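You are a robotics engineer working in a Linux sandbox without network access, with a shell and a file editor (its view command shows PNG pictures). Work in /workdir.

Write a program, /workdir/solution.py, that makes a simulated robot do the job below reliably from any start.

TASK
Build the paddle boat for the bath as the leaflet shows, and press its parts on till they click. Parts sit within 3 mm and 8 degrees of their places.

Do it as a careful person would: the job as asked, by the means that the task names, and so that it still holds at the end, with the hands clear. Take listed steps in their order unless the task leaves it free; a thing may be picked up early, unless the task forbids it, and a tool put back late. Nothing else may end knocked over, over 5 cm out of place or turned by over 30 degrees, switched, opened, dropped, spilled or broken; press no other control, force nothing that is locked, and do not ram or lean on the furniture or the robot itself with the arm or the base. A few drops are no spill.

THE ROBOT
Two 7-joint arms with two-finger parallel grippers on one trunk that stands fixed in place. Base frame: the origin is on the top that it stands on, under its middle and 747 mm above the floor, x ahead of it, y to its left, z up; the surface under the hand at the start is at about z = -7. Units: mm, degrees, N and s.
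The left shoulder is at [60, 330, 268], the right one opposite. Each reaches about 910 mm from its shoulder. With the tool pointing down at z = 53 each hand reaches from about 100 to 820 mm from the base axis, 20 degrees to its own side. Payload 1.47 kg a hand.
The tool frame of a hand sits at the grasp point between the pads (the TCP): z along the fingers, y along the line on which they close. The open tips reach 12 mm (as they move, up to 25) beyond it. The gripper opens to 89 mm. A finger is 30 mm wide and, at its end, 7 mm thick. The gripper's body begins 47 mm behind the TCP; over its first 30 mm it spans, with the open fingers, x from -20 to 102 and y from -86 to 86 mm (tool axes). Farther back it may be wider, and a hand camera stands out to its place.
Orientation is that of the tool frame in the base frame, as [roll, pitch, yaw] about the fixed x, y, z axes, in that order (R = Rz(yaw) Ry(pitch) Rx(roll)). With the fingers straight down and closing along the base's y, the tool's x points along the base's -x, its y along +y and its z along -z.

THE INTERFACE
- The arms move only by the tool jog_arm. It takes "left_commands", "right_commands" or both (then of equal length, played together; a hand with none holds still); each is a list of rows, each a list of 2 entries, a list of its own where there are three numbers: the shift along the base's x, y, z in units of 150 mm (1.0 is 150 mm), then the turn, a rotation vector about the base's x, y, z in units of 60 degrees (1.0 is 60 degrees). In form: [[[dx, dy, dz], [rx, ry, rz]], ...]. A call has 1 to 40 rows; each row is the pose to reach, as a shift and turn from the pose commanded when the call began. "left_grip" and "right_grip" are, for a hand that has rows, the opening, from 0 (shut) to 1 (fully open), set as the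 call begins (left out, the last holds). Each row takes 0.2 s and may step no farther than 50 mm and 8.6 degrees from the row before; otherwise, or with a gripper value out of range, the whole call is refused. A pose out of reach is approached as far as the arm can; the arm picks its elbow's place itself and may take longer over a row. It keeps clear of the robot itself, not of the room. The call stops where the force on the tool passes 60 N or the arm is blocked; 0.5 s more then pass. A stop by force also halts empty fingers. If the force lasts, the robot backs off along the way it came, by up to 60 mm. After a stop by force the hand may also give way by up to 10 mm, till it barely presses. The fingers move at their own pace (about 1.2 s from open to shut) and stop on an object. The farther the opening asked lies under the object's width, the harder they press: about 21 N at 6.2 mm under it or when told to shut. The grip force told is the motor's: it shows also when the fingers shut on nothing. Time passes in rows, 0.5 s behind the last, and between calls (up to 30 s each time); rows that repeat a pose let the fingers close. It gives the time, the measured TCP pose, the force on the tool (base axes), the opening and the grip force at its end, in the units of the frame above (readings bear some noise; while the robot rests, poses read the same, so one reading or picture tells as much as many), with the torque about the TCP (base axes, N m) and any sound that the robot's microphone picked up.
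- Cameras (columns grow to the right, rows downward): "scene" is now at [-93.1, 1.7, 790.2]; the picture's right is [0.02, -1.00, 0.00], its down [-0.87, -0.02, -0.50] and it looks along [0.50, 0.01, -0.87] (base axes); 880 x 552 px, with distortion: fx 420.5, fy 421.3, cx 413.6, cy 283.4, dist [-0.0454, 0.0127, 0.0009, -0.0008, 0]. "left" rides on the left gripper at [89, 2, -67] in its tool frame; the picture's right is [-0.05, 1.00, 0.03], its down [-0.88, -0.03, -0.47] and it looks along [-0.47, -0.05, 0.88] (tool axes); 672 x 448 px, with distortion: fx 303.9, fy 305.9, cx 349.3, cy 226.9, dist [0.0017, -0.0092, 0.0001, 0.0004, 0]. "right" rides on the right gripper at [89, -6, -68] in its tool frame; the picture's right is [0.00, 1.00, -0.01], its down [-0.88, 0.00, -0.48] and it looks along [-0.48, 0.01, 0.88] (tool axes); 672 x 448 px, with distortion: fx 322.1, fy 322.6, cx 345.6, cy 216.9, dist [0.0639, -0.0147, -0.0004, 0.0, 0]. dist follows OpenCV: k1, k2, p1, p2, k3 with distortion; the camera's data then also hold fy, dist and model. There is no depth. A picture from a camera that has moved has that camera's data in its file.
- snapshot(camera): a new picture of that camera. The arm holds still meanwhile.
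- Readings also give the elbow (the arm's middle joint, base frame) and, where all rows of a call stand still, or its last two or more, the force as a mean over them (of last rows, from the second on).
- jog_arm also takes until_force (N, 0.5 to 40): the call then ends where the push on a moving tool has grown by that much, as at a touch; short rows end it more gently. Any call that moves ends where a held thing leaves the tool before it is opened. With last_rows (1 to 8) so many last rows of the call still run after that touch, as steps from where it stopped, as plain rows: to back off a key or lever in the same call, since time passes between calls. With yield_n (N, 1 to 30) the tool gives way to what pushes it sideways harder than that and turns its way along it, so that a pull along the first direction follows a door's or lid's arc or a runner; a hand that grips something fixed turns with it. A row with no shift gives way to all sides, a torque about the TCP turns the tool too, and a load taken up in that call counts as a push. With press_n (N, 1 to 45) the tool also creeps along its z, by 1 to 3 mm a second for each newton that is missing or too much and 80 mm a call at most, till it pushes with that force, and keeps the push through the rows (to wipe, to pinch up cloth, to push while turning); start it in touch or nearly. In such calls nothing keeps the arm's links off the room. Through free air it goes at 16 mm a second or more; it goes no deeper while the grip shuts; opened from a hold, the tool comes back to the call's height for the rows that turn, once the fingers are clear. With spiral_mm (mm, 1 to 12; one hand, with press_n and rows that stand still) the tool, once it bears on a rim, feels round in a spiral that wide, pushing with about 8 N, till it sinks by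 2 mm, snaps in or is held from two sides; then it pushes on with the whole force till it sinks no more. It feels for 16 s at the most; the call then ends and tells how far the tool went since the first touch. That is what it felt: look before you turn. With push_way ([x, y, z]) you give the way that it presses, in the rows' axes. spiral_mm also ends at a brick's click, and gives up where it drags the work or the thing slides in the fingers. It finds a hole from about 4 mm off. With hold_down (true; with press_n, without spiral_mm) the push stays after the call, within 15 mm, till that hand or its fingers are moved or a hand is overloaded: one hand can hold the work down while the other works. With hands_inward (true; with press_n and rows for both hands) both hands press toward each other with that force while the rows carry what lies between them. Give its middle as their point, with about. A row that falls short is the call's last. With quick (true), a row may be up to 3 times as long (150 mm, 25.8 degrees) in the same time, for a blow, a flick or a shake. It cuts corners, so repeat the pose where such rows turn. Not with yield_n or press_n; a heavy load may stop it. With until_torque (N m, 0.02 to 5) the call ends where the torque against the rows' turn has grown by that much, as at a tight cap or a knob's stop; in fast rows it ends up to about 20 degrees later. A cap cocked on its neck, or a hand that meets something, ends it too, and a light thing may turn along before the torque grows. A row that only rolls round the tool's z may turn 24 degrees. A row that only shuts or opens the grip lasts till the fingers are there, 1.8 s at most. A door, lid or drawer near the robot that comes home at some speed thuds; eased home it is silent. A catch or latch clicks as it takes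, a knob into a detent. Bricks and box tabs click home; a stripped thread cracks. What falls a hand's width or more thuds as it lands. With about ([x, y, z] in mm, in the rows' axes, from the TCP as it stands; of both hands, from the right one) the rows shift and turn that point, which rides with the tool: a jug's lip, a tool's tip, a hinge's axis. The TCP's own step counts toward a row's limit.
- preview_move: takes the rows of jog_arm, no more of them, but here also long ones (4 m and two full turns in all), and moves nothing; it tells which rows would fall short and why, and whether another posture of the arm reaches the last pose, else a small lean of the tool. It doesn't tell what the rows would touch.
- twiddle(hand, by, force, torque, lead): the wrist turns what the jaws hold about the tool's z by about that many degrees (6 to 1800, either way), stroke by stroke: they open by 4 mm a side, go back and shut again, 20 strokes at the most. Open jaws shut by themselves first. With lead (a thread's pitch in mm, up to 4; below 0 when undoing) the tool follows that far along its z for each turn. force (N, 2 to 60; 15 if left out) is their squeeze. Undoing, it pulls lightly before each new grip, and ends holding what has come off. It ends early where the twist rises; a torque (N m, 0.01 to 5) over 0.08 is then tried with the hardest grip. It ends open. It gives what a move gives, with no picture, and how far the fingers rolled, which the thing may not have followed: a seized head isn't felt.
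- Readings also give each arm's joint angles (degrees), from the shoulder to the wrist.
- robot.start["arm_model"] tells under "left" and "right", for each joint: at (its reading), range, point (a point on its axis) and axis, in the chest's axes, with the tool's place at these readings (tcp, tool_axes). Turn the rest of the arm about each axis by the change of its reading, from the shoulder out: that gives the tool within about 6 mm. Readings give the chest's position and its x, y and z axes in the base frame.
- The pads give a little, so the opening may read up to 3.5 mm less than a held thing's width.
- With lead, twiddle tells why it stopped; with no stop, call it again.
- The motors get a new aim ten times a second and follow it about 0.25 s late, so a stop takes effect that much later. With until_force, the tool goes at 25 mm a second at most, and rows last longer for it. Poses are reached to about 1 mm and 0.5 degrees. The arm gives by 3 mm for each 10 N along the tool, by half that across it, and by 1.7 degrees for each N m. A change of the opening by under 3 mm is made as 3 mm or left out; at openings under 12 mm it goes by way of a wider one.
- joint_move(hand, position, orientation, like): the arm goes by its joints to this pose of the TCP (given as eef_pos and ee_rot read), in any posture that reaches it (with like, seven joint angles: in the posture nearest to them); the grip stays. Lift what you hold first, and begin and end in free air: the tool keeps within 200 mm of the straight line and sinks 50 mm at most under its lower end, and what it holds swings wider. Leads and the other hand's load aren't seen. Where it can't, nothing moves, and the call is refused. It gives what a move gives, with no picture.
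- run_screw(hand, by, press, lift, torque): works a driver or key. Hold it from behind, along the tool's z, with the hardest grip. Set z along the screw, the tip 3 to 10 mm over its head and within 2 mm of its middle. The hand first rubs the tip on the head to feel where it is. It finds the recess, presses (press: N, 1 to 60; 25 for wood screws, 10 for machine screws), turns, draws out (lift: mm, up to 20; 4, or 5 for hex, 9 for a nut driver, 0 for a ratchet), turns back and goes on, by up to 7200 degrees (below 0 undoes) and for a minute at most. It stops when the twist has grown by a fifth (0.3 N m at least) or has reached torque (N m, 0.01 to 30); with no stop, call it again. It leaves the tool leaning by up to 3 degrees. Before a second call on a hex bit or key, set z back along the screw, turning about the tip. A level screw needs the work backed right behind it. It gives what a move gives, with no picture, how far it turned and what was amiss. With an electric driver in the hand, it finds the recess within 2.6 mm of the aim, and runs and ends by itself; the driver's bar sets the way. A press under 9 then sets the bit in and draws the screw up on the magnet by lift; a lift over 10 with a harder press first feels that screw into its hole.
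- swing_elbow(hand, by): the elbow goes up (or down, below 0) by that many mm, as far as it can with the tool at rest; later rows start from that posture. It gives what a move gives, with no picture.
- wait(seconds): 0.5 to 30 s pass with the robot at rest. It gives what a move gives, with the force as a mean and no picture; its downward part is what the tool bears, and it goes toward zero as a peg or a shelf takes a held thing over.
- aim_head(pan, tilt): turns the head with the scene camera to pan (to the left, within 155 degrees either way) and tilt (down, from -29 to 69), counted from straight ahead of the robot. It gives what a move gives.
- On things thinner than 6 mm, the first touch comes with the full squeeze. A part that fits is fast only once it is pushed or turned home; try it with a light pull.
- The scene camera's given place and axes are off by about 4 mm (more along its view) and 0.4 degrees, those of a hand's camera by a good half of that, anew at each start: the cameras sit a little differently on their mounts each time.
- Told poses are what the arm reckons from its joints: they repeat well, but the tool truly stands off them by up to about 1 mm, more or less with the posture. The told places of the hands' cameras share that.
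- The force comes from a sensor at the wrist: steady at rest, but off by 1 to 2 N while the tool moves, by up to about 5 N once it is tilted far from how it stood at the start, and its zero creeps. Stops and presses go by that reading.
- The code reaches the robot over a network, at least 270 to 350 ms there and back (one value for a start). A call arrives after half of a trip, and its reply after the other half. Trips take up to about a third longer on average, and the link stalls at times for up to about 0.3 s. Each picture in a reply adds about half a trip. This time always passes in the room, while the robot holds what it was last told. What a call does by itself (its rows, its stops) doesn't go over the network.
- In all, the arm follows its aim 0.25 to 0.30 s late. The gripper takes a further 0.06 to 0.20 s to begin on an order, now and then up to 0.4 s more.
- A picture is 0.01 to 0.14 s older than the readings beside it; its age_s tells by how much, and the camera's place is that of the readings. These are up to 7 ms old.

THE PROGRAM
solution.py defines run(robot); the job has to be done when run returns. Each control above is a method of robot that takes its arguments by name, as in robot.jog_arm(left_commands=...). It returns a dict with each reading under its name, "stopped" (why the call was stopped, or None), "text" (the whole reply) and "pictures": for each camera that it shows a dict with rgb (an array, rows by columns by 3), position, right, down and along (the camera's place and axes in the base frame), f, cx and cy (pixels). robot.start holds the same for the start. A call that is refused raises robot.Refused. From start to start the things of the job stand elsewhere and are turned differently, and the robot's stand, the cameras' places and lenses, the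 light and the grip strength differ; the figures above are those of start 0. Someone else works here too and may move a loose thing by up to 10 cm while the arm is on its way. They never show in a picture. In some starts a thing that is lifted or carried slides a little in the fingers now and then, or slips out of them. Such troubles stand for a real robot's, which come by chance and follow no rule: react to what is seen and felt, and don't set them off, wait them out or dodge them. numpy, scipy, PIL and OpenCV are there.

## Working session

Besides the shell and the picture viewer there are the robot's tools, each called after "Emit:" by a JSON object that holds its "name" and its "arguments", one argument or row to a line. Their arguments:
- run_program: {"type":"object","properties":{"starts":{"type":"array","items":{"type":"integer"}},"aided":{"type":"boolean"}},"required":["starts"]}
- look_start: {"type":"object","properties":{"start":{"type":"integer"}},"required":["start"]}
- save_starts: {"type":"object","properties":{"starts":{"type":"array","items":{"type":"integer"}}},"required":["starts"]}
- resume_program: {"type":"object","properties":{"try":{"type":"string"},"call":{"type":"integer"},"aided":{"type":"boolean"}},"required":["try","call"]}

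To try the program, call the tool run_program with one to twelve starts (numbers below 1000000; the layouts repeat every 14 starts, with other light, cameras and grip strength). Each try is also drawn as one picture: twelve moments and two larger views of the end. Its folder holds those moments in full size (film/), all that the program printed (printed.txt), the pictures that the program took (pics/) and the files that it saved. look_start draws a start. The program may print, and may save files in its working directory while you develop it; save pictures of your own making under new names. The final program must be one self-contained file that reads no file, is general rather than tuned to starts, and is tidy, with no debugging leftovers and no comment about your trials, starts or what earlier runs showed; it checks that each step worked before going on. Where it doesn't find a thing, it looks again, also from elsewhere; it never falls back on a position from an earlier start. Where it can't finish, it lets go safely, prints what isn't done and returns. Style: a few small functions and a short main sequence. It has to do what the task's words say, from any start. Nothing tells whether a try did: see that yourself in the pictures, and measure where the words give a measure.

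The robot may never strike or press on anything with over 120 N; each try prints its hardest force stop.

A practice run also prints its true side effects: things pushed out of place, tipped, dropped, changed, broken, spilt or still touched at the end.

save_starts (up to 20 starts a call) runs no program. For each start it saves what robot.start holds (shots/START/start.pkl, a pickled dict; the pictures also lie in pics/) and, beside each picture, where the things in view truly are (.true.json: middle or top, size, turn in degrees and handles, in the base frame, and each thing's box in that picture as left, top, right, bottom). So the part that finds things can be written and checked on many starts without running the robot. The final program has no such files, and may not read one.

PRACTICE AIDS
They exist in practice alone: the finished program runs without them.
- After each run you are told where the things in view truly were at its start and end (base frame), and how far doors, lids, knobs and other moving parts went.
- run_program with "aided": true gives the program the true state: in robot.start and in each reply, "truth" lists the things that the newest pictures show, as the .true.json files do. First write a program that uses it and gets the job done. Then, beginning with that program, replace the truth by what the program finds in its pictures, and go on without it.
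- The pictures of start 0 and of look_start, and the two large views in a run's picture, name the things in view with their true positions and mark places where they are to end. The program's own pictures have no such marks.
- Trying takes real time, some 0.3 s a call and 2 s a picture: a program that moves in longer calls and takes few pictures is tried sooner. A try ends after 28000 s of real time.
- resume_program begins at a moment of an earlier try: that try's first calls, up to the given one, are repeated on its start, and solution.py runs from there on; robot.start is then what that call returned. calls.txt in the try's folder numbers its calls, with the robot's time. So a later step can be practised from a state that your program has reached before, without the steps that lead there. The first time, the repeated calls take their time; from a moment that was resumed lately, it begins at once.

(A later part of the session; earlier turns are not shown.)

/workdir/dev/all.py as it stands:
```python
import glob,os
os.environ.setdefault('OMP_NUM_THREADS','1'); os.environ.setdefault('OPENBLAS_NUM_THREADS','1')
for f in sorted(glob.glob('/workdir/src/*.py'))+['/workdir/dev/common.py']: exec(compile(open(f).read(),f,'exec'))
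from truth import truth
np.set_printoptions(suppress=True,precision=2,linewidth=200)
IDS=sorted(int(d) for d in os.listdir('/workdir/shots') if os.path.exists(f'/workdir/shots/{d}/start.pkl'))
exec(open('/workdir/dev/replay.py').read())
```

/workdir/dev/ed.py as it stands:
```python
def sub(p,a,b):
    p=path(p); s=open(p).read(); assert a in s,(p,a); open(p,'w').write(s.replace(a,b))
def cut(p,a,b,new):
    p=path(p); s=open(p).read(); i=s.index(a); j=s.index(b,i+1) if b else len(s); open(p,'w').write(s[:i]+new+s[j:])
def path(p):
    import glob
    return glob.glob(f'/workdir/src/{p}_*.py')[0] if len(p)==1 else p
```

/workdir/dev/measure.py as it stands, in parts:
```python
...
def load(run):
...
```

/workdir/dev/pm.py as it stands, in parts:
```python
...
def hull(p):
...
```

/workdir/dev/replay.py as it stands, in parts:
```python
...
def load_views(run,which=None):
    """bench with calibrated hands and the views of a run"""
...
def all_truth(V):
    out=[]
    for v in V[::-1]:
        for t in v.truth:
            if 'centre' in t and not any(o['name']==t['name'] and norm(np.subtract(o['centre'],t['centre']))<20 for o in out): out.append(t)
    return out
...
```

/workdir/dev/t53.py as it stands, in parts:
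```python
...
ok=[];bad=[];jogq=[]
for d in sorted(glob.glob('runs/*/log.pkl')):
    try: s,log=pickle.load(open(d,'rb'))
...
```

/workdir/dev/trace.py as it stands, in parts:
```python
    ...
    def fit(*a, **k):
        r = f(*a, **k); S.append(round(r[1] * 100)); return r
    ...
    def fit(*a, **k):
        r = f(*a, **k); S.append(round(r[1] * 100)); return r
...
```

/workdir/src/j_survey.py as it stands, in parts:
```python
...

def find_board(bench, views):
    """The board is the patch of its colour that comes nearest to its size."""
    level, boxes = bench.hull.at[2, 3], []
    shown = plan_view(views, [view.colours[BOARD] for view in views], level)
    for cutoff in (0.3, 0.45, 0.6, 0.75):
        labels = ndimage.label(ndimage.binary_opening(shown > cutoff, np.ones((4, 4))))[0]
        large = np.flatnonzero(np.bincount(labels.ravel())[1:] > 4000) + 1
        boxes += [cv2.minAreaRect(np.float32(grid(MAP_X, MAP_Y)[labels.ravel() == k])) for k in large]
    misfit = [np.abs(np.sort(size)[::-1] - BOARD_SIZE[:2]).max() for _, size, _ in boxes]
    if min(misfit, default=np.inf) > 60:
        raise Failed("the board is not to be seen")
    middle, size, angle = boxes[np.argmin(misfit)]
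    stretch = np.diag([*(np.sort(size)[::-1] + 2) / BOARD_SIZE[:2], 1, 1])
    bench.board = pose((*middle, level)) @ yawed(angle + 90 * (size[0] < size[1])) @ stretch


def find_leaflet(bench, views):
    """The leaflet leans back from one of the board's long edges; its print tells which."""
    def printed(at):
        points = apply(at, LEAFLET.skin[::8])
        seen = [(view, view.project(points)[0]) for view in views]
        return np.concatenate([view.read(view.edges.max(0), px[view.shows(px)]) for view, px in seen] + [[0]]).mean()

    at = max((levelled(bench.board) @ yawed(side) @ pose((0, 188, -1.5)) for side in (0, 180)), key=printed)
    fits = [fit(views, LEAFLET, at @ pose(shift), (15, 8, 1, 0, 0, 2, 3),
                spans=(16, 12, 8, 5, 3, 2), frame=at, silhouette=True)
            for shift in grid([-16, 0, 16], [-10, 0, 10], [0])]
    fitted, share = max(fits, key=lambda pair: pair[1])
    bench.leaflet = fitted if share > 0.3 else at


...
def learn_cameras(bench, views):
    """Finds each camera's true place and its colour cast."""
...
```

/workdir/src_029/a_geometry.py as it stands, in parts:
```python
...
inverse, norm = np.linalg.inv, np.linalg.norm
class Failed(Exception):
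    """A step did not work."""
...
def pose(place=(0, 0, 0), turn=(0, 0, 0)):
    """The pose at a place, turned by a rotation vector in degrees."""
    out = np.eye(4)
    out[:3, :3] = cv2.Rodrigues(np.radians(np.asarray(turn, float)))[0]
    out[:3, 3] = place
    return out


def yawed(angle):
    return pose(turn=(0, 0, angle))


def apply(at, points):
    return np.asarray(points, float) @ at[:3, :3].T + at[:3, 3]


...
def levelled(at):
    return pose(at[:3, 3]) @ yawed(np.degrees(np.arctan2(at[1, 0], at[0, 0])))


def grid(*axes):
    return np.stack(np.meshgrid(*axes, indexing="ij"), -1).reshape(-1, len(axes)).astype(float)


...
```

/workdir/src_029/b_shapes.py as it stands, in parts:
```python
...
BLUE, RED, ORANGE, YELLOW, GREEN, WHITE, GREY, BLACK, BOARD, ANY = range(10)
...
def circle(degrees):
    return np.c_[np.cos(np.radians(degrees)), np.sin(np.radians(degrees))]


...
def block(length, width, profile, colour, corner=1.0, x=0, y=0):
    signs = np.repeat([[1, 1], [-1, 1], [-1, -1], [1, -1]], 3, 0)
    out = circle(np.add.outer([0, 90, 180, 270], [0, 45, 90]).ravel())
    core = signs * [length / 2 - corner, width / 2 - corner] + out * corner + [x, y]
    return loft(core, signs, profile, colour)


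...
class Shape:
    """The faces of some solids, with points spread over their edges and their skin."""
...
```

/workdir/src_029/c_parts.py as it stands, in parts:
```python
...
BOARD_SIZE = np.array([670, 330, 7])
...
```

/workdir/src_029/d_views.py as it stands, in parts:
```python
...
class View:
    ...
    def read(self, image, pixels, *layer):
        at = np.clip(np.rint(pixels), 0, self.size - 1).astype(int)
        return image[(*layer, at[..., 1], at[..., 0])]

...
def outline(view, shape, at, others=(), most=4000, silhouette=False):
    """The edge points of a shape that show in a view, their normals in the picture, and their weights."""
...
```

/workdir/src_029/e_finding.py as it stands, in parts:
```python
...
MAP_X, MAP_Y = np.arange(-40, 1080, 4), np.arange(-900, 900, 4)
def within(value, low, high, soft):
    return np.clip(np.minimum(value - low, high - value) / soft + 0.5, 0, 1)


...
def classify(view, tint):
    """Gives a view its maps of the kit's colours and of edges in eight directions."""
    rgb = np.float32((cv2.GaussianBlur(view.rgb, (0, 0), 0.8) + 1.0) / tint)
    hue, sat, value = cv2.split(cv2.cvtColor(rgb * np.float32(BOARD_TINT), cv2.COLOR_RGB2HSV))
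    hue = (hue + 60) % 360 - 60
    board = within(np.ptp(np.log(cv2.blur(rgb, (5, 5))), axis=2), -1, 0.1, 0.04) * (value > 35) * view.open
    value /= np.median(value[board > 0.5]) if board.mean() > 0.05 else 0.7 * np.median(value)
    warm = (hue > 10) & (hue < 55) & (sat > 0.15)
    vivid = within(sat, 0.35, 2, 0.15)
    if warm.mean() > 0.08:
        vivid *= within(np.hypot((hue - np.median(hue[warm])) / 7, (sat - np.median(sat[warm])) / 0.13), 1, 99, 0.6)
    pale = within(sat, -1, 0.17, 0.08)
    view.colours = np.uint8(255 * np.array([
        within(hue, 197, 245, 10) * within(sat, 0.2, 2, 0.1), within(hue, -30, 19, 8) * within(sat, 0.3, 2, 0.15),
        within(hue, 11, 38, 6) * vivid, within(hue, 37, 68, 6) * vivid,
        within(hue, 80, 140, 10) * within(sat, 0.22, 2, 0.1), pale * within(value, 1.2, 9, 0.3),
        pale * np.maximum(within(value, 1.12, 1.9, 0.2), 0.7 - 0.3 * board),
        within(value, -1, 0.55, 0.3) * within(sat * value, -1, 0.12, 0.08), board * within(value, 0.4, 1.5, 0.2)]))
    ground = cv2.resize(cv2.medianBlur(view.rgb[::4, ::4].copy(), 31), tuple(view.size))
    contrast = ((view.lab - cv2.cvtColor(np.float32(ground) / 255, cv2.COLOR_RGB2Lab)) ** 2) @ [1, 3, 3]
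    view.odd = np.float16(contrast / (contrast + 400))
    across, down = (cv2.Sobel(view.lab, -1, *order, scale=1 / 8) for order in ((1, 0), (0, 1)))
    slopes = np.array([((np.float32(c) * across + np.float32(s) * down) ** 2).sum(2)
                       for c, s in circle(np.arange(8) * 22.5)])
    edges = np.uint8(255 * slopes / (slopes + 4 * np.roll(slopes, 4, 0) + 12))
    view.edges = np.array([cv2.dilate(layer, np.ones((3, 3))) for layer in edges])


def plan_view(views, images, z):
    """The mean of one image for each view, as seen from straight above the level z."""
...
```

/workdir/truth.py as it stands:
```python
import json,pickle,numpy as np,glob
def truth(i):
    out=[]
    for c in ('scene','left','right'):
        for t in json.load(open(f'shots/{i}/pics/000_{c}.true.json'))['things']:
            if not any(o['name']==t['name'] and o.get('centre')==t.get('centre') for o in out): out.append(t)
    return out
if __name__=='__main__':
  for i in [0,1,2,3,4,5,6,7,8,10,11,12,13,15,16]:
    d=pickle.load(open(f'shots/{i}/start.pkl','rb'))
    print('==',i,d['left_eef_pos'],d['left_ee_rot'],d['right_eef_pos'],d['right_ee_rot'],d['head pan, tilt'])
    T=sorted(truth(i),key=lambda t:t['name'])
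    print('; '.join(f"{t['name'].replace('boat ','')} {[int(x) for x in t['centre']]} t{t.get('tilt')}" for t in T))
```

```bash
cd /workdir; cat dev/replay.py | head -120; cat dev/t76.py; ls runs/029_start84 runs/029_start84/pics | head -40
```

```text
def load_log(run):
    d=f'/workdir/runs/{run}'; start,log=pickle.load(open(d+'/log.pkl','rb'))
    for c,p in start['pictures'].items(): p['rgb']=cv2.imread(f'{d}/pics/000_{c}.png')[...,::-1]
    files=sorted([f for f in glob.glob(d+'/pics/*.png') if not os.path.basename(f).startswith('000')],key=lambda f:int(os.path.basename(f).split('_')[0]))
    snaps=[l for l in log if l[0]=='snapshot']
    assert len(files)==len(snaps),(len(files),len(snaps))
    for f,l in zip(files,snaps): l[2]['file']=f
    return start,log
def with_rgb(reply):
    return {**reply,'pictures':{c:{**p,'rgb':cv2.imread(reply['file'])[...,::-1]} for c,p in reply['pictures'].items()}}
def load_views(run,which=None):
    """bench with calibrated hands and the views of a run"""
    start,log=load_log(run); R=types.SimpleNamespace(start=start); b=Bench(R); V=[]; n=0
    for k,(name,a,reply) in enumerate(log):
        if isinstance(reply,str): continue
        if name=='snapshot':
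            if which is None or n in which:
                R.snapshot=lambda camera:with_rgb(reply); v=b.hands[HANDS.index(a['camera'])].picture(); v.truth=reply.get('truth',[]); v.call=k+1; v.n=n; V.append(v)
            n+=1
        else: b.hands[0].readings.update(reply)
    return b,V
def all_truth(V):
    out=[]
    for v in V[::-1]:
        for t in v.truth:
            if 'centre' in t and not any(o['name']==t['name'] and norm(np.subtract(o['centre'],t['centre']))<20 for o in out): out.append(t)
    return out
class End(BaseException): pass
class Replay:
    class Refused(Exception): pass
    def __init__(s,run,stop=None): s.start,s.log=load_log(run); s.k=0; s.stop=stop or len(s.log)
    def __getattr__(s,name):
        def call(**k):
            if s.k>=s.stop: raise End()
            n,a,reply=s.log[s.k]; s.k+=1
            if n!=name or set(a)!=set(k): print('DIVERGED at',s.k,n,a,name,k); raise End()
            if isinstance(reply,str): raise s.Refused(reply)
            return with_rgb(reply) if n=='snapshot' else reply
        return call
def restore(b,run,call=None):
    S=pickle.load(open(f'/workdir/runs/{run}/states.pkl','rb')); k=max([c for c in S if call is None or c<=call] or [min(S)])
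    s,b.board,b.leaflet,parts,hands=S[k]; b.move_boat(parts[0][0]@np.diag([s/b.scale]*3+[1]))
    for p,(a,m) in zip(b.parts,parts): p.at,p.mounted=a,m
    for h,v in zip(b.hands,hands): h.told_mount,h.mount,h.tint=v
def view_at(run,call,cache={}):
    if run not in cache: cache[run]=load_log(run)
    start,log=cache[run]; R=types.SimpleNamespace(start=start); b=Bench(R); restore(b,run,call)
    for n,a,r in log[:call]:
        if n!='snapshot' and not isinstance(r,str): b.hands[0].readings.update(r)
    n,a,r=log[call-1]; R.snapshot=lambda camera:with_rgb(r); v=b.hands[HANDS.index(a['camera'])].picture(); v.truth=r.get('truth',[]); return b,v
def snaps_before(run,call,n):
    return [k+1 for k,l in enumerate(pickle.load(open(f'/workdir/runs/{run}/log.pkl','rb'))[1][:call]) if l[0]=='snapshot'][-n:]
# the whole survey again from a run's recorded views
exec(open('dev/all.py').read())
for run in sys.argv[1:]:
    S=pickle.load(open(f'runs/{run}/states.pkl','rb')); c0=min(S); t0=time.time()
    b,V=load_views(run,range(len(snaps_before(run,c0,99))))
    overview=lambda b:V[:10]; sweep=lambda b,d:[v.hand.develop(v) for v in V[10:-3]]; look_round=lambda *a:[v.hand.develop(v) for v in V[-3:]]
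    _s=search; calls=[]
    def search(b,v,p,l):
        m=_s(b,v,p,l); calls.append((p.name,m.share)); return m
    survey(b); search=_s; T=all_truth(V); out=[]
    for p in b.parts[1:]:
        e,t=truth_error(p,T)
        if e is None: out.append(p.name+(' LOST' if p.at is None else ' no truth'))
        elif norm(e)>2.8 or abs(lean(p.at)-t['tilt'])>7: out.append(f"{p.name} {e.round(1)} L{lean(p.at):.0f}/{t['tilt']}")
    print(run,f'{time.time()-t0:.0f}s',out,'weak',[f'{n}{s:.2f}' for n,s in calls[:15] if s<SURE],'again',[f'{n}{s:.2f}' for n,s in calls[15:]],flush=True)
runs/029_start84:
calls.txt
film
film.png
log.pkl
pics
printed.txt
solution.py
trace.txt

runs/029_start84/pics:
000_left.json
000_left.png
000_right.json
000_right.png
000_scene.json
000_scene.png
007_left.json
007_left.png
010_left.json
010_left.png
012_left.json
012_left.png
015_left.json
015_left.png
017_left.json
017_left.png
021_right.json
021_right.png
024_right.json
024_right.png
026_right.json
026_right.png
029_right.json
029_right.png
031_right.json
031_right.png
038_left.json
038_left.png
040_left.json
```

```bash
cd /workdir; cat > dev/t83.py <<'E'
exec(open('dev/all.py').read())
run=sys.argv[1]
b,V=load_views(run,range(10))
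learn_cameras(b,V)
print([h.tint for h in b.hands], b.hull.at[:3,3])
level=b.hull.at[2,3]
shown=plan_view(V,[v.colours[BOARD] for v in V],level)
rgb=np.dstack([plan_view(V,[v.rgb[...,k] for v in V],level) for k in range(3)])
for cutoff in (0.3,0.45,0.6,0.75):
    labels = ndimage.label(ndimage.binary_opening(shown > cutoff, np.ones((4, 4))))[0]
    large = np.flatnonzero(np.bincount(labels.ravel())[1:] > 4000) + 1
    print(cutoff,[cv2.minAreaRect(np.float32(grid(MAP_X, MAP_Y)[labels.ravel() == k])) for k in large])
im=np.vstack([rgb[::-1,::-1],np.dstack([shown[::-1,::-1]]*3)])
cv2.imwrite('v/a.png',cv2.resize(np.uint8(im*255)[...,::-1],None,fx=2,fy=2))
print(BOARD_SIZE,[t for t in all_truth(V) if 'board' in t['name']])
E
python3 dev/t83.py 029_start84
```

```text
[array([0.88, 1.  , 0.88]), array([0.87, 1.  , 0.87])] [538.54  40.56  -0.04]
0.3 [((567.9261474609375, 111.75167083740234), (587.3944091796875, 313.7404479980469), 10.007979393005371)]
0.45 [((591.61962890625, 114.40367126464844), (537.7173461914062, 308.6476135253906), 10.56101131439209)]
0.6 [((593.781982421875, 115.56668853759766), (533.1588134765625, 306.94573974609375), 10.587321281433105)]
0.75 [((596.9920654296875, 116.54400634765625), (525.2076416015625, 306.25189208984375), 10.30484676361084)]
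[670 330   7] []
```

View /workdir/v/a.png

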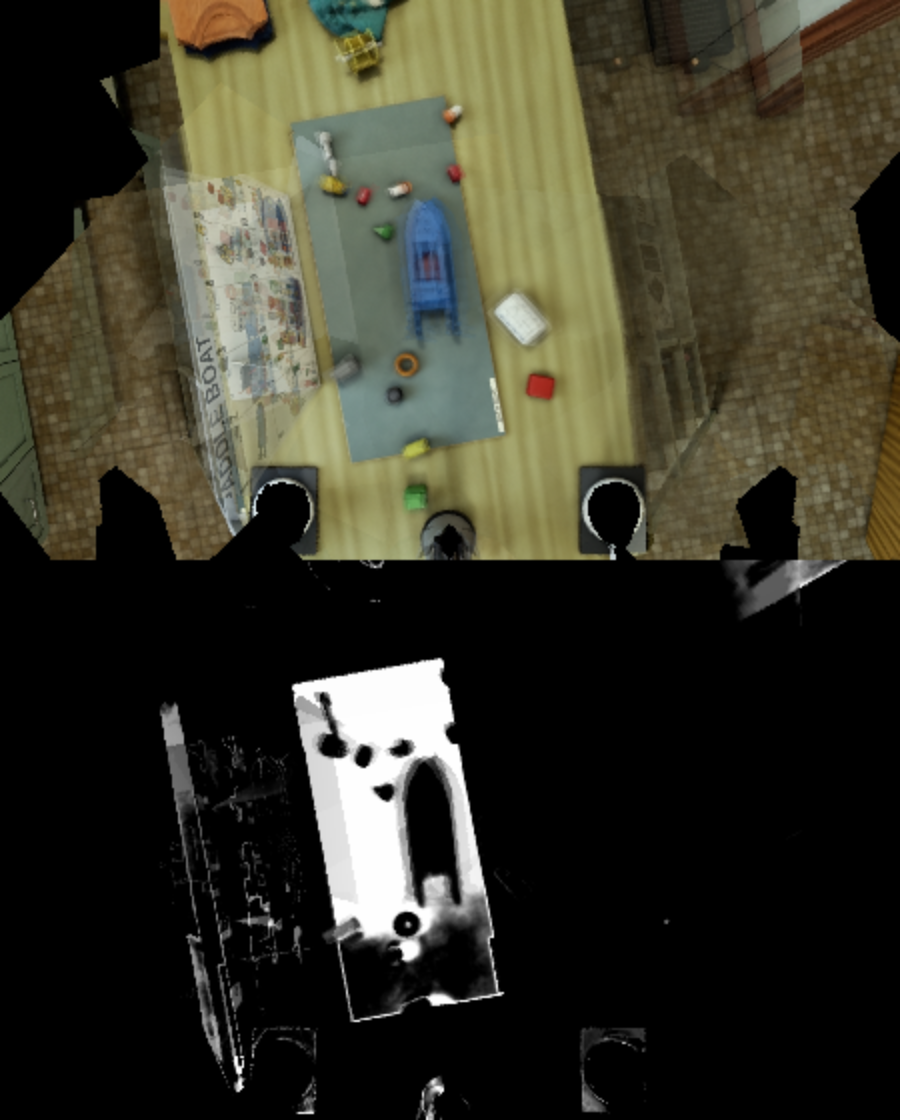

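```bash
cd /workdir; cat > dev/t84.py <<'E'
exec(open('dev/all.py').read())
rows=[]
for f in sorted(glob.glob('runs/*/states.pkl')):
    try:
        S=pickle.load(open(f,'rb')); s,board,leaf,parts,hands=S[min(S)]
    except Exception as e: continue
    run=f.split('/')[1]; st=int(run.split('start')[1])
    rows.append((st%14,run,(norm(board[:3,:2],axis=0)*BOARD_SIZE[:2]).round(),board[:3,3].round(),(inverse(levelled(board))@leaf)[:3,3].round(),[np.round(h[2],2) for h in hands],os.path.exists(f'runs/{run}/log.pkl')))
for r in sorted(rows,key=lambda r:r[:2]): print(*r)
E
python3 dev/t84.py; nproc; free -g; df -h . | tail -1
```

```text
0 017_start0 [690. 316.] [519. 104.  -0.] [  9. 186.  -1.] [array([0.97, 1.  , 0.92]), array([0.94, 1.  , 0.85])] True
0 021_start0 [688. 316.] [519. 104.  -0.] [  9. 185.  -2.] [array([0.97, 1.  , 0.92]), array([0.94, 1.  , 0.85])] True
0 028_start0 [690. 319.] [519. 106.  -1.] [  2. 186.  -3.] [array([0.97, 1.  , 0.92]), array([0.94, 1.  , 0.85])] True
1 011_start1 [673. 325.] [421. 290.   6.] [  14. -184.   -2.] [array([0.96, 1.  , 0.92]), array([0.95, 1.  , 0.95])] True
1 014_start1 [674. 325.] [421. 290.   5.] [  14. -184.   -1.] [array([0.96, 1.  , 0.92]), array([0.96, 1.  , 0.94])] True
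1 022_start29 [674. 325.] [423. 291.   7.] [  13. -186.   -5.] [array([0.97, 1.  , 0.94]), array([0.91, 1.  , 0.91])] True
1 025_start29 [674. 325.] [423. 291.   7.] [  13. -186.   -5.] [array([0.97, 1.  , 0.94]), array([0.91, 1.  , 0.91])] True
1 027_start43 [672. 323.] [420. 290.   6.] [  12. -185.    0.] [array([0.86, 1.  , 0.82]), array([0.89, 1.  , 0.93])] True
1 028_start1 [673. 325.] [421. 290.   6.] [  14. -184.   -2.] [array([0.96, 1.  , 0.92]), array([0.96, 1.  , 0.95])] True
2 011_start2 [666. 331.] [529.  14.   5.] [ -2. 197.  -0.] [array([0.88, 1.  , 0.86]), array([0.88, 1.  , 0.87])] True
2 015_start16 [671. 333.] [525.  17.   5.] [ -8. 197.   0.] [array([1.01, 1.  , 0.92]), array([0.93, 1.  , 0.97])] True
2 027_start30 [673. 334.] [532.  14.   5.] [ -6. 200.  -2.] [array([0.93, 1.  , 0.87]), array([0.89, 1.  , 0.88])] True
2 029_start44 [667. 332.] [527.  14.   6.] [ -1. 197.  -2.] [array([0.98, 1.  , 0.95]), array([0.95, 1.  , 0.87])] True
3 022_start31 [665. 313.] [328. 367.   2.] [ -11. -190.    3.] [array([0.91, 1.  , 0.92]), array([0.98, 1.  , 0.95])] True
3 029_start45 [668. 313.] [329. 368.   1.] [ -12. -190.   -0.] [array([0.92, 1.  , 0.99]), array([0.89, 1.  , 0.92])] True
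4 014_start4 [667. 336.] [439. 130.  -1.] [ -6. 174.  -3.] [array([1.05, 1.  , 0.96]), array([1.  , 1.  , 0.89])] True
4 022_start32 [669. 333.] [439. 128.  -0.] [ -2. 175.  -2.] [array([0.86, 1.  , 0.92]), array([0.88, 1.  , 0.9 ])] True
4 027_start46 [668. 335.] [438. 127.  -0.] [ -5. 176.  -4.] [array([0.92, 1.  , 0.89]), array([0.96, 1.  , 0.94])] True
4 028_start32 [668. 333.] [440. 128.  -1.] [ -2. 176.  -1.] [array([0.86, 1.  , 0.92]), array([0.88, 1.  , 0.9 ])] True
4 029_start60 [671. 333.] [441. 131.  -0.] [ -3. 176.  -4.] [array([0.99, 1.  , 0.95]), array([0.95, 1.  , 0.88])] True
5 017_start19 [658. 333.] [356. 351.   5.] [   9. -185.   -1.] [array([0.9 , 1.  , 0.96]), array([0.86, 1.  , 0.88])] True
5 021_start19 [658. 332.] [356. 351.   6.] [  10. -185.   -1.] [array([0.9 , 1.  , 0.96]), array([0.86, 1.  , 0.88])] True
5 027_start33 [658. 333.] [357. 350.   5.] [   7. -184.   -1.] [array([0.96, 1.  , 1.01]), array([0.97, 1.  , 0.96])] True
6 016_start34 [642. 330.] [528. -89.   2.] [   3. -187.   -5.] [array([1.01, 1.  , 0.89]), array([0.88, 1.  , 0.87])] True
6 022_start34 [643. 334.] [529. -88.   3.] [   2. -186.   -6.] [array([1.01, 1.  , 0.89]), array([0.88, 1.  , 0.87])] True
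6 027_start48 [643. 337.] [530. -86.   3.] [  -4. -187.    1.] [array([0.98, 1.  , 0.93]), array([0.91, 1.  , 0.92])] True
7 022_start21 [651. 349.] [333. 380.   4.] [   1. -188.   -2.] [array([0.93, 1.  , 0.91]), array([0.99, 1.  , 0.88])] True
7 026_start21 [651. 349.] [333. 380.   3.] [   1. -188.   -1.] [array([0.93, 1.  , 0.91]), array([0.99, 1.  , 0.88])] True
7 028_start21 [651. 347.] [334. 380.   3.] [   0. -187.   -1.] [array([0.93, 1.  , 0.91]), array([0.99, 1.  , 0.88])] True
7 029_start49 [648. 330.] [340. 378.   3.] [   1. -178.   -1.] [array([0.9 , 1.  , 0.88]), array([0.9 , 1.  , 0.98])] True
8 022_start22 [687. 317.] [ 573. -101.    1.] [  12. -190.   -3.] [array([0.87, 1.  , 0.96]), array([0.89, 1.  , 0.99])] True
8 029_start50 [689. 315.] [ 574. -100.    0.] [  16. -191.    0.] [array([0.91, 1.  , 0.94]), array([0.95, 1.  , 0.97])] True
10 027_start38 [648. 334.] [411. 329.   4.] [  28. -188.   -0.] [array([0.9 , 1.  , 0.91]), array([0.98, 1.  , 0.92])] True
10 029_start52 [646. 334.] [411. 327.   4.] [  27. -189.   -2.] [array([0.88, 1.  , 0.9 ]), array([0.9 , 1.  , 0.99])] True
11 017_start25 [656. 325.] [319. 394.   6.] [   7. -180.    1.] [array([0.91, 1.  , 1.01]), array([0.96, 1.  , 0.92])] True
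11 021_start25 [657. 325.] [319. 394.   6.] [   8. -184.    0.] [array([0.91, 1.  , 1.01]), array([0.96, 1.  , 0.92])] True
11 022_start25 [657. 324.] [320. 394.   6.] [   7. -179.    1.] [array([0.91, 1.  , 1.01]), array([0.96, 1.  , 0.92])] True
11 024_start25 [657. 324.] [320. 394.   7.] [   7. -179.    0.] [array([0.91, 1.  , 1.01]), array([0.96, 1.  , 0.92])] True
11 027_start39 [657. 326.] [320. 394.   8.] [   8. -182.   -4.] [array([0.92, 1.  , 0.88]), array([0.96, 1.  , 0.91])] True
12 027_start40 [690. 331.] [502. 109.   3.] [  5. 177.   1.] [array([0.95, 1.  , 0.86]), array([0.91, 1.  , 0.88])] True
13 015_start27 [656. 317.] [316. 371.  -0.] [ -16. -182.   -2.] [array([0.86, 1.  , 0.97]), array([0.84, 1.  , 0.87])] True
13 017_start27 [657. 318.] [315. 371.  -1.] [ -16. -183.   -1.] [array([0.86, 1.  , 0.97]), array([0.84, 1.  , 0.87])] True
13 021_start27 [657. 317.] [316. 371.  -1.] [ -16. -182.   -2.] [array([0.86, 1.  , 0.97]), array([0.84, 1.  , 0.87])] True
13 022_start27 [657. 317.] [315. 371.  -1.] [ -16. -183.   -2.] [array([0.86, 1.  , 0.97]), array([0.83, 1.  , 0.87])] True
13 029_start55 [656. 317.] [317. 371.  -0.] [ -17. -182.   -2.] [array([0.98, 1.  , 0.98]), array([1. , 1. , 0.9])] True
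2
               total        used        free      shared  buff/cache   available
Mem:               3           0           3           0           0           3
Swap:              0           0           0
/dev/vda        252G  5.6G   76G   7% /
```

```bash
cd /workdir; cat src/a_geometry.py src/b_shapes.py src/c_parts.py; grep -n "BOARD\b" src/*.py
```

```text
"""Builds the paddle boat: finds each part by its shape, stands it up if need be, and presses it on.

Lengths are in mm. A pose is a 4x4 matrix. A part's origin is under its middle, with z up as it is
fitted and x toward the bow.
"""
import copy
import functools
import itertools
from collections import namedtuple
from contextlib import contextmanager, nullcontext, suppress

import cv2
import numpy as np
from scipy import ndimage
from scipy.optimize import least_squares
from scipy.sparse.csgraph import dijkstra
from scipy.spatial import ConvexHull, cKDTree
from scipy.spatial.distance import cdist
from scipy.spatial.transform import Rotation

HANDS = ("left", "right")
UP = np.array([0.0, 0.0, 1.0])
inverse, norm = np.linalg.inv, np.linalg.norm


class Failed(Exception):
    """A step did not work."""


# ---------------------------------------------------------------- poses

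def unit(v):
    v = np.asarray(v, float)
    return v / np.maximum(norm(v, axis=-1, keepdims=True), 1e-9)


def pose(place=(0, 0, 0), turn=(0, 0, 0)):
    """The pose at a place, turned by a rotation vector in degrees."""
    out = np.eye(4)
    out[:3, :3] = cv2.Rodrigues(np.radians(np.asarray(turn, float)))[0]
    out[:3, 3] = place
    return out


def yawed(angle):
    return pose(turn=(0, 0, angle))


def apply(at, points):
    return np.asarray(points, float) @ at[:3, :3].T + at[:3, 3]


def between(a, b):
    """The shift and the turn that lead from pose a to pose b."""
    turn = Rotation.from_matrix(b[:3, :3] @ a[:3, :3].T).as_rotvec(degrees=True)
    return b[:3, 3] - a[:3, 3], turn


def apart(a, b):
    return tuple(norm(v) for v in between(a, b))


def lean(at):
    """Degrees between a pose's z and the vertical."""
    return np.degrees(np.arccos(np.clip(at[..., 2, 2], -1, 1)))


def levelled(at):
    return pose(at[:3, 3]) @ yawed(np.degrees(np.arctan2(at[1, 0], at[0, 0])))


def grid(*axes):
    return np.stack(np.meshgrid(*axes, indexing="ij"), -1).reshape(-1, len(axes)).astype(float)


def ball_gap(a, b):
    """The distance between two sets of balls (x, y, z, radius)."""
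    return (cdist(a[:, :3], b[:, :3]) - a[:, 3:] - b[:, 3]).min()


def draw_by_weight(weights, count):
    """So many indices, spread evenly by weight."""
    return np.searchsorted(np.cumsum(weights), (np.arange(count) + 0.5) / count * np.sum(weights))


# ---------------------------------------------------------------- shapes

BLUE, RED, ORANGE, YELLOW, GREEN, WHITE, GREY, BLACK, BOARD, ANY = range(10)


def loft(core, out, profile, colour):
    """A solid as a stack of rings; each step of the profile is (offset, z) or (offset, z, colour).

    A profile that ends where it began is a hoop; any other gets flat ends.
    """
    rings = [np.c_[core + out * step[0], np.full(len(out), step[1])] for step in profile]
    colours = [step[2] if len(step) > 2 else colour for step in profile]
    if profile[0] == profile[-1]:
        return np.array(rings), colours[1:]
    ends = [np.broadcast_to(ring.mean(0), ring.shape) for ring in (rings[0], rings[-1])]
    return np.array([ends[0], *rings, ends[1]]), colours + colours[-1:]


def circle(degrees):
    return np.c_[np.cos(np.radians(degrees)), np.sin(np.radians(degrees))]


def lathe(profile, colour, x=0, y=0):
    return loft(np.array([x, y]), circle(np.arange(0, 360, 12)), profile, colour)


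def block(length, width, profile, colour, corner=1.0, x=0, y=0):
    signs = np.repeat([[1, 1], [-1, 1], [-1, -1], [1, -1]], 3, 0)
    out = circle(np.add.outer([0, 90, 180, 270], [0, 45, 90]).ravel())
    core = signs * [length / 2 - corner, width / 2 - corner] + out * corner + [x, y]
    return loft(core, signs, profile, colour)


def peg(size, low, high, chamfer=1.0):
    return [(size, low), (size, high - chamfer), (size - chamfer, high)]


def socket(size, depth):
    return [(size, depth, ANY), (size, 0, ANY)]


def arc(radius, z, across, up, degrees):
    return [(round(radius + across * c, 3), round(z + up * s, 3)) for c, s in circle(degrees)]


def moved(solid, place=(0, 0, 0), turn=(0, 0, 0)):
    return apply(pose(place, turn), solid[0]), solid[1]


class Shape:
    """The faces of some solids, with points spread over their edges and their skin."""

    def __init__(self, solids, scale=1.0):
        faces, edges = zip(*(self.mesh(rings * scale, colours) for rings, colours in solids))
        self.faces, self.normals, colours = (np.concatenate(v) for v in zip(*faces))
        start, run, sides, marked = (np.concatenate(v) for v in zip(*edges))
        corners = self.faces.reshape(-1, 3)
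        self.middle = (corners.min(0) + corners.max(0)) / 2
        self.radius = norm(corners - self.middle, axis=1).max()
        self.corners = np.unique(corners.round(2), axis=0)
        length = norm(run, axis=1)
        count = np.ceil(length / np.clip(self.radius / 20, 1, 2.5)).astype(int)
        i = np.repeat(np.arange(len(count)), count)
        share = (np.arange(len(i)) - (np.cumsum(count) - count)[i] + 0.5) / count[i]
        self.edge, self.edge_run = start[i] + run[i] * share[:, None], unit(run[i])
        self.edge_sides, self.edge_marked, self.edge_length = sides[i], marked[i], length[i] / count[i]
        self.edge_sharp = (sides[i, 0] * sides[i, 1]).sum(1) < 0.75
        self.spread_skin(colours)
        self.planes = ConvexHull(self.corners).equations

    def holds(self, points, margin=0):
        """Which points lie within the shape's convex hull."""
        return (points @ self.planes[:, :3].T + self.planes[:, 3]).max(1) < margin

    @staticmethod
    def mesh(rings, colours):
        ahead = np.roll(rings, -1, 1)
        normals = unit(np.cross(ahead[1:] - rings[:-1], rings[1:] - ahead[:-1]))
        tint = np.repeat(np.array(colours)[:, None], rings.shape[1], 1)
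        faces = np.concatenate([np.stack([rings[:-1], ahead[:-1], ahead[1:]], 2),
                                np.stack([rings[:-1], ahead[1:], rings[1:]], 2)]).reshape(-1, 3, 3)
        real = norm(np.cross(faces[:, 1] - faces[:, 0], faces[:, 2] - faces[:, 0]), axis=1) > 1e-3
        own = np.r_[normals, normals].reshape(-1, 3)
        neighbour = np.r_[np.roll(normals, 1, 0), np.roll(normals, 1, 1)].reshape(-1, 3)
        start = np.r_[rings[:-1], rings[:-1]].reshape(-1, 3)
        run = np.r_[ahead[:-1], rings[1:]].reshape(-1, 3) - start
        marked = np.r_[tint != np.roll(tint, 1, 0), np.zeros(tint.shape, bool)].ravel()
        return ((faces[real], own[real], np.r_[tint, tint].ravel()[real]),
                (start, run, np.stack([own, neighbour], 1), marked))

    def spread_skin(self, colours):
        sides = self.faces[:, 1:] - self.faces[:, :1]
        area = np.cumsum(norm(np.cross(sides[:, 0], sides[:, 1]), axis=1) / 2)
        i = np.searchsorted(area, np.arange(0, area[-1], 0.5))
        mix = np.random.default_rng(0).dirichlet([1, 1, 1], len(i))
        self.dust = np.einsum("nk,nkj->nj", mix, self.faces[i])
        some = slice(None, None, min(len(i) // 300, 50))
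        self.skin, self.skin_normals, self.skin_colours = self.dust[some], self.normals[i[some]], colours[i[some]]


# ---------------------------------------------------------------- the kit, at its nominal size

def hull_solids():
    half = [(-75.2, 40), (60, 40), (95, 30), (118, 14.2)]
    deck = np.array([(x, -y) for x, y in half] + [(126.2, 0)] + half[::-1])
    sides = [(-7.6, 0, RED), (0, 18, RED), (0, 35.2), (-0.5, 36)]
    hatch = [(0, z) for z in (36, 40.4, 41.2, 41.2, 39.7, 18)]
    rings, colours = loft(deck, (deck - [4, 0]) / [79, 40], sides + hatch, BLUE)
    limits = np.array([(39, 22.7), (39, 22.7), (38.2, 21.9), (26.3, 14.3)] + [(24.8, 12.8)] * 3)[:, None]
    rings[5:, :, :2] = np.clip(rings[5:, :, :2], -limits, limits)
    studs = [lathe(peg(4.4, 36, 44), BLUE, x, y) for x, y in ((-61.4, 22.1), (-61.4, -22.1), (66.1, 0), (103.3, 0))]
    arms = [block(54.3, 10.7, peg(0, 18.8, 29.9, 0.6), BLUE, 0.7, -99.15, y) for y in (-33.6, 33.6)]
    prongs = [block(5.3, 9, peg(0, 29.9, 46), BLUE, 1, x, y) for x in (-119.9, -105.3) for y in (-33.6, 33.6)]
    return [(rings, colours), *studs, *arms, *prongs]


def wheel_solids():
    rims = [lathe([(22, a), (27.8, a), (27.8, a + 2.6), (22, a + 2.6), (22, a)], YELLOW) for a in (-22, 19.4)]
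    paddles = [moved(block(53.2, 2.6, [(0, -20.4), (0, 20.4)], YELLOW, 0.2), turn=(0, 0, a)) for a in (0, 60, 120)]
    return [moved(s, (0, 0, 27.8), (90, 0, 0)) for s in (*rims, *paddles, lathe([(4.1, -39), (4.1, 39)], WHITE))]


def porthole(radius, x, z, width):
    return moved(lathe([(radius, -width / 2 - 0.1), (radius, width / 2 + 0.1)], ANY), (x, 0, z), (90, 0, 0))


def pennant():
    corners = np.array([(-6, 4.3), (-6, 22.6), (-30.5, 13.9)])
    return moved(loft(corners, 0 * corners, [(0, -0.8), (0, 0.8)], GREEN), turn=(90, 0, 0))


BEAK = lathe(arc(0, 28.9, 5.4, 2.2, np.arange(-75, 76, 30)), ORANGE, 9.7)
SOLIDS = {
    "hull": hull_solids(),
    "cabin": [block(86, 53, socket(-3.5, 14) + peg(0, 0, 32), WHITE, 5), lathe(peg(6.9, 32, 40), WHITE, -21),
              block(26, 30, peg(0, 32, 39), WHITE, 2, 22), *(porthole(5, x, 18.6, 53) for x in (-27, -9, 9, 27))],
    "wheel": wheel_solids(),
    "wheelhouse": [block(34, 38, socket(-3.5, 7) + peg(0, 0, 26), GREEN, 3.6),
                   block(26, 30, peg(0, 26, 32), GREEN, 2), porthole(7.2, 0, 15.5, 38)],
    "roof": [block(40, 46, socket(-6.5, 7) + [(0, 0), (0, 12), (-2.5, 14)], RED, 3)],
    "ballast": [block(48.6, 24.7, [(-1, 0)] + peg(0, 1, 31), GREY, 1.8)],
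    "ring": [lathe(arc(17.2, 5.9, 4.5, 5.9, np.arange(0, 361, 20)), ORANGE)],
    "duck": [lathe(socket(4.8, 9) + [(12.5, 0), (12.5, 19), (11, 22.4)], YELLOW),
             lathe(arc(0, 30.9, 10.6, 10.6, np.arange(-60, 61, 20)), YELLOW), lathe(peg(7.5, 38.4, 44), BLUE),
             BEAK, *(lathe(arc(0, 33.9, 1.4, 1.4, np.arange(-75, 76, 30)), BLACK, 8.6, y) for y in (-5.1, 5.1))],
    "stack": [lathe(socket(7.4, 8) + peg(12.1, 0, 40, 0.7) + peg(7.1, 40, 47), YELLOW)],
    "mast": [lathe(socket(5, 9) + peg(10.5, 0, 15.6) + [(6.1, 15.6), (6.1, 69.3)] + peg(4.1, 69.3, 80), WHITE)],
    "vent": [lathe(socket(5.2, 9) + [(8.5, 0), (8.5, 23.7)], WHITE),
             lathe([(8.5, 23.7), (11.2, 25.7), (11.2, 29.7), (8.7, 32.5), (3.8, 34)], ORANGE)],
    "crown": [lathe(socket(7.5, 8) + [(14.4, 0), (14.4, 14.3), (10.1, 15), (1, 15, GREY)], BLACK)],
    "flag": [lathe(socket(4.8, 9) + peg(7.9, 0, 24, 0.7), GREEN), pennant()],
    "clip": [block(27, 16, socket(-3, 8) + peg(0, 0, 15, 0.7), RED, 1.5)],
}


def faces(way, width, half, low, high, aside=0, cost=0):
    """A hold on two sides, with the jaws closing at some angle about z, or at any if that is None."""
    points = grid(np.linspace(-half, half, 9), np.linspace(low, high, 9))
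    return Hold(way, pose((0, aside, 0)), width, points, cost)


def ends(length, radius, askew=0):
    """A hold on the top and the bottom, square or so many degrees askew."""
    return Hold(90, pose(UP * length / 2, (90 + askew, 0, 0)), length + abs(askew) * radius / 40,
                radius * circle(np.arange(0, 360, 10)), 2 * abs(askew))


def axle_end(side, angle):
    """A hold on one end of the wheel's axle, with the jaws closing at some angle about it."""
    return Hold(0, pose((32 * side, 0, 27.8), (angle, 0, 0)), 8.2, grid(range(-4, 5), [0]), cost=100, slope=1)


# A hold: its angle about z, a frame along whose y the jaws close, the width between them, the points
# (x, z) that a pad can touch, a cost if it is a makeshift, and how steeply the jaws may close.
Hold = namedtuple("Hold", "way frame width points cost slope", defaults=[0, 0.45])
# A kind of part: the degrees about z after which it looks the same (0: round), each (tilt, roll) in
# which it usually rests, those that it takes only after a fall, and its holds.
Kind = namedtuple("Kind", "turn rests rare holds")
UPRIGHT, TIPPED = [(0, 0)], [(180, 0), (90, 0), (90, 90)]
KINDS = {
    "hull": Kind(360, UPRIGHT, [], [faces(90, 27.2, 8, 22, 35, aside) for aside in (-26.4, 26.4)]),
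    "cabin": Kind(360, UPRIGHT, TIPPED + [(90, 180), (90, 270)], [faces(90, 53, 14, 8, 31)]),
    "wheel": Kind(180, [(tilt, 0) for tilt in (-15, 0, 15, 30)], [(54, 90)],
                  [Hold(90, pose(), 44, 26.5 * circle(np.arange(0, 360, 10)) + [0, 27.8]),
                   *(axle_end(side, angle) for side in (-1, 1) for angle in range(0, 180, 10))]),
    "wheelhouse": Kind(180, UPRIGHT, TIPPED, [faces(0, 34, 14, 3, 25), faces(90, 38, 13, 3, 25)]),
    "roof": Kind(180, UPRIGHT, TIPPED, [faces(0, 40, 14, 1, 12), faces(90, 46, 14, 1, 12)]),
    "ballast": Kind(180, UPRIGHT, TIPPED[1:], [faces(90, 24.6, 14, 14, 30), faces(0, 48.7, 10, 14, 30)]),
    "ring": Kind(0, UPRIGHT, [], [faces(None, 42.5, 0, 4, 8)]),
    "duck": Kind(360, [(98, roll) for roll in range(0, 360, 45)] + UPRIGHT, [],
                 [faces(None, 24.8, 0, 1, 19), faces(None, 28.4, 0, 1, 19, cost=20), ends(44, 6)]),
    "stack": Kind(0, [(90, 0)] + UPRIGHT, [], [faces(None, 24, 0, 14, 39), ends(47, 6)]),
    "mast": Kind(0, [(94.7, 0)] + UPRIGHT, [],
                 [faces(None, 12.2, 0, 22, 42), faces(None, 12.2, 0, 42, 62), faces(None, 21, 0, 1, 14)]),
    "vent": Kind(0, [(83.5, 0)] + UPRIGHT, [], [faces(None, 22.8, 0, 23.6, 28.2), ends(34, 4)]),
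    "crown": Kind(0, UPRIGHT, TIPPED[:2], [faces(None, 28.8, 0, 1, 14)]),
    "flag": Kind(360, [(90, 97), (90, 263)] + UPRIGHT, TIPPED[:1],
                 [faces(90, 15.8, 0, 2, 23), *(ends(24, 7, askew) for askew in (0, -14, 14))]),
    "clip": Kind(180, UPRIGHT, TIPPED, [faces(0, 27, 6.5, 1, 14), faces(90, 16, 12, 1, 14)]),
}

# The leaflet's steps in their order: the part, its place on the hull, over how many mm it slides on,
# and, if it has no catch to click, how high over its place it is let go.
Step = namedtuple("Step", "name place travel drop", defaults=[0])
STEPS = [
    Step("ballast", (0, 0, 18), 23, 4),
    Step("cabin", (0, 0, 36), 13),
    Step("wheel", (-112.6, 0, 6.2), 16, 1),
    Step("clip", (-112.6, 33.6, 40), 6),
    Step("clip", (-112.6, -33.6, 40), 6),
    Step("vent", (-61.4, 22.1, 36), 8),
    Step("vent", (-61.4, -22.1, 36), 8),
    Step("stack", (-21, 0, 68), 8),
    Step("wheelhouse", (22, 0, 68), 7),
    Step("ring", (-21, 0, 68), 47, 3),
    Step("crown", (-21, 0, 108), 7),
    Step("roof", (22, 0, 94), 6),
    Step("duck", (66.1, 0, 36), 8),
    Step("mast", (103.3, 0, 36), 8),
    Step("flag", (103.3, 0, 105.3), 11),
]
FOREDECK = np.array([84.7, 0, 36])
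BOARD_SIZE = np.array([670, 330, 7])
LEAFLET = Shape([moved(block(420, 297, [(0, -2), (0, 0)], ANY, y=148.5), turn=(60, 0, 0))])
src/b_shapes.py:5:BLUE, RED, ORANGE, YELLOW, GREEN, WHITE, GREY, BLACK, BOARD, ANY = range(10)
src/e_finding.py:65:    colours = np.flatnonzero(np.bincount(shape.skin_colours)[:BOARD] > 0.08 * len(shape.skin))
src/j_survey.py:34:    shown = plan_view(views, [view.colours[BOARD] for view in views], level)
```

```bash
cd /workdir; cat > /tmp/e.py <<'E'
exec(open('dev/ed.py').read())
sub('e','''    board = within(np.ptp(np.log(cv2.blur(rgb, (5, 5))), axis=2), -1, 0.1, 0.04) * (value > 35) * view.open
''','''    likeness = within(np.ptp(np.log(cv2.blur(rgb, (5, 5))), axis=2), -1, 0.2, 0.4) * (value > 35) * view.open
    board = within(likeness, 0.75, 2, 0.1)
''')
sub('e','''within(sat * value, -1, 0.12, 0.08), board * within(value, 0.4, 1.5, 0.2)]))''','''within(sat * value, -1, 0.12, 0.08), likeness * (value > 0.4) * (value < 1.5)]))''')
sub('c','''BOARD_SIZE = np.array([670, 330, 7])
''','''BOARD_SIZE = np.array([670, 330, 7])
BOARD_TOP = Shape([block(*BOARD_SIZE[:2], [(0, -1), (0, 0)], BOARD)])
''')
cut('j','def find_board','def find_leaflet','''def find_board(bench, views):
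    """The board is the patch of about its colour and size that has the clearest outline."""
    level, boxes = bench.hull.at[2, 3], []
    for likeness in (195, 165, 125):
        shown = plan_view(views, [255 * (view.colours[BOARD] > likeness) for view in views], level)
        for cutoff in (0.3, 0.45, 0.6, 0.75):
            labels = ndimage.label(ndimage.binary_opening(shown > cutoff, np.ones((4, 4))))[0]
            large = np.flatnonzero(np.bincount(labels.ravel())[1:] > 4000) + 1
            boxes += [cv2.minAreaRect(np.float32(grid(MAP_X, MAP_Y)[labels.ravel() == k])) for k in large]
    boards = [pose((*middle, level)) @ yawed(angle + 90 * (size[0] < size[1])) @
              np.diag([*(np.sort(size)[::-1] + 2) / BOARD_SIZE[:2], 1, 1])
              for middle, size, angle in boxes if np.abs(np.sort(size)[::-1] - BOARD_SIZE[:2]).max() < 60]
    if not boards:
        raise Failed("the board is not to be seen")
    bench.board = max(boards, key=lambda at: fit(views, BOARD_TOP, at, (0, 0, 0.1, 0, 0, 0, 0), spans=(4,))[1])


''')
E
python3 /tmp/e.py; cat dev/all.py; cat > dev/t85.py <<'E'
exec(open('dev/all.py').read())
runs={}
for f in sorted(glob.glob('runs/*/log.pkl')):
    run=f.split('/')[1]
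    if '_start' in run and run[:3] in ('011','014','015','016','017','021','022','027','028','029'): runs[int(run.split('start')[1])]=run
for st in sorted(runs,key=lambda s:(s%14,s))[int(sys.argv[1])::int(sys.argv[2])]:
    run=runs[st]
    try:
        b,V=load_views(run,range(10)); learn_cameras(b,V); t0=time.time(); find_board(b,V); t=time.time()-t0; find_leaflet(b,V)
        print(f'{st%14:2d}',run,(norm(b.board[:3,:2],axis=0)*BOARD_SIZE[:2]).round(),b.board[:3,3].round(),round(np.degrees(np.arctan2(b.board[1,0],b.board[0,0]))%180,1),(inverse(levelled(b.board))@b.leaflet)[:3,3].round(),f'{t:.1f}s',flush=True)
    except Exception as e: print(st%14,run,repr(e),flush=True)
E
(python3 dev/t85.py 0 2 > /tmp/a0 2>&1 & python3 dev/t85.py 1 2 > /tmp/a1 2>&1; wait); sort /tmp/a0 /tmp/a1
```

```text
import glob,os
os.environ.setdefault('OMP_NUM_THREADS','1'); os.environ.setdefault('OPENBLAS_NUM_THREADS','1')
for f in sorted(glob.glob('/workdir/src/*.py'))+['/workdir/dev/common.py']: exec(compile(open(f).read(),f,'exec'))
from truth import truth
np.set_printoptions(suppress=True,precision=2,linewidth=200)
IDS=sorted(int(d) for d in os.listdir('/workdir/shots') if os.path.exists(f'/workdir/shots/{d}/start.pkl'))
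exec(open('/workdir/dev/replay.py').read())
 0 028_start0 [690. 311.] [519. 102.   1.] 10.3 [  8. 188.  -3.] 0.7s
 0 029_start84 [691. 317.] [519. 103.  -0.] 10.3 [ 14. 187.  -1.] 0.6s
 1 022_start29 [675. 327.] [422. 291.   6.] 77.5 [  13. -186.   -4.] 0.8s
 1 027_start43 [672. 323.] [420. 290.   9.] 77.7 [  12. -185.   -2.] 0.8s
 1 028_start1 [671. 323.] [421. 290.   8.] 77.7 [  14. -185.   -3.] 0.7s
 2 011_start2 [672. 335.] [530.  15.   5.] 1.3 [ -3. 197.  -0.] 0.8s
 2 015_start16 [667. 333.] [527.  17.   5.] 1.2 [ -9. 197.  -0.] 0.7s
 2 027_start30 [673. 333.] [531.  14.   5.] 1.2 [ -5. 199.  -2.] 0.8s
 2 029_start44 [670. 333.] [528.  14.   6.] 1.3 [ -2. 198.  -1.] 0.7s
 3 022_start31 [665. 312.] [328. 367.   5.] 88.0 [ -11. -190.   -0.] 0.7s
 3 029_start45 [668. 312.] [329. 368.   2.] 88.3 [ -12. -190.   -1.] 0.7s
 4 014_start4 [671. 338.] [440. 129.  -4.] 13.6 [ -6. 175.   1.] 0.7s
 4 027_start46 [667. 336.] [439. 127.  -1.] 13.5 [ -6. 176.  -3.] 0.8s
 4 028_start32 [667. 335.] [440. 129.   0.] 13.8 [ -2. 175.  -2.] 0.8s
 4 029_start60 [676. 339.] [442. 129.  -5.] 13.7 [ -4. 178.   1.] 0.7s
 5 021_start19 [659. 335.] [357. 351.   6.] 85.8 [   9. -184.   -2.] 0.8s
 5 027_start33 [661. 334.] [357. 350.   5.] 85.9 [   7. -183.   -1.] 0.8s
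 6 022_start34 [647. 335.] [529. -89.   2.] 165.2 [   3. -187.   -6.] 0.8s
 6 027_start48 [644. 334.] [530. -86.   5.] 165.0 [  -2. -187.   -2.] 0.7s
 7 028_start21 [650. 350.] [333. 380.   2.] 91.6 [   0. -188.    0.] 0.8s
 7 029_start49 [650. 331.] [342. 378.   3.] 91.2 [   3. -177.   -1.] 0.8s
 8 022_start22 [688. 318.] [ 573. -101.    1.] 169.4 [  13. -190.   -3.] 0.7s
 8 029_start50 [691. 320.] [573. -99.  -3.] 169.5 [  14. -191.    4.] 0.7s
10 027_start38 [648. 333.] [411. 329.   4.] 81.2 [  28. -188.   -1.] 0.8s
10 029_start52 [645. 334.] [411. 327.   3.] 80.7 [  27. -189.   -0.] 0.8s
11 022_start25 [657. 325.] [319. 394.   9.] 93.2 [   7. -180.   -2.] 0.6s
11 027_start39 [660. 327.] [320. 394.   5.] 93.3 [   8. -182.   -1.] 0.8s
12 027_start40 [693. 333.] [502. 108.   5.] 13.9 [ 27. 179.  -1.] 0.8s
13 022_start27 [659. 321.] [315. 371.  -2.] 93.2 [ -16. -183.   -0.] 0.7s
13 029_start55 [658. 319.] [317. 371.  -1.] 92.9 [ -17. -182.   -1.] 0.8s
```

```bash
cd /workdir; cat > dev/t83.py <<'E'
exec(open('dev/all.py').read())
ims=[]
for run in sys.argv[1:]:
    b,V=load_views(run,range(10))
    learn_cameras(b,V); find_board(b,V)
    level=b.hull.at[2,3]
    shown=plan_view(V,[v.colours[BOARD] for v in V],level)
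    rgb=np.dstack([plan_view(V,[v.rgb[...,k] for v in V],level) for k in range(3)])
    c=apply(b.board,BOARD_SIZE/2*[(1,1,0),(1,-1,0),(-1,-1,0),(-1,1,0)])
    out=[]
    for im in (rgb,np.dstack([shown]*3)):
        im=cv2.resize(np.uint8(im*255)[...,::-1],None,fx=2,fy=2)
        for p in c: cv2.circle(im,(int((p[1]-MAP_Y[0])/2+.5),int((p[0]-MAP_X[0])/2+.5)),3,(0,0,255),1)
        out.append(im[::-1,::-1][150:,:600])
    ims.append(np.vstack(out))
cv2.imwrite('v/a.png',np.hstack(ims))
E
python3 dev/t83.py 029_start49 028_start21
```

```text
(no output)
```

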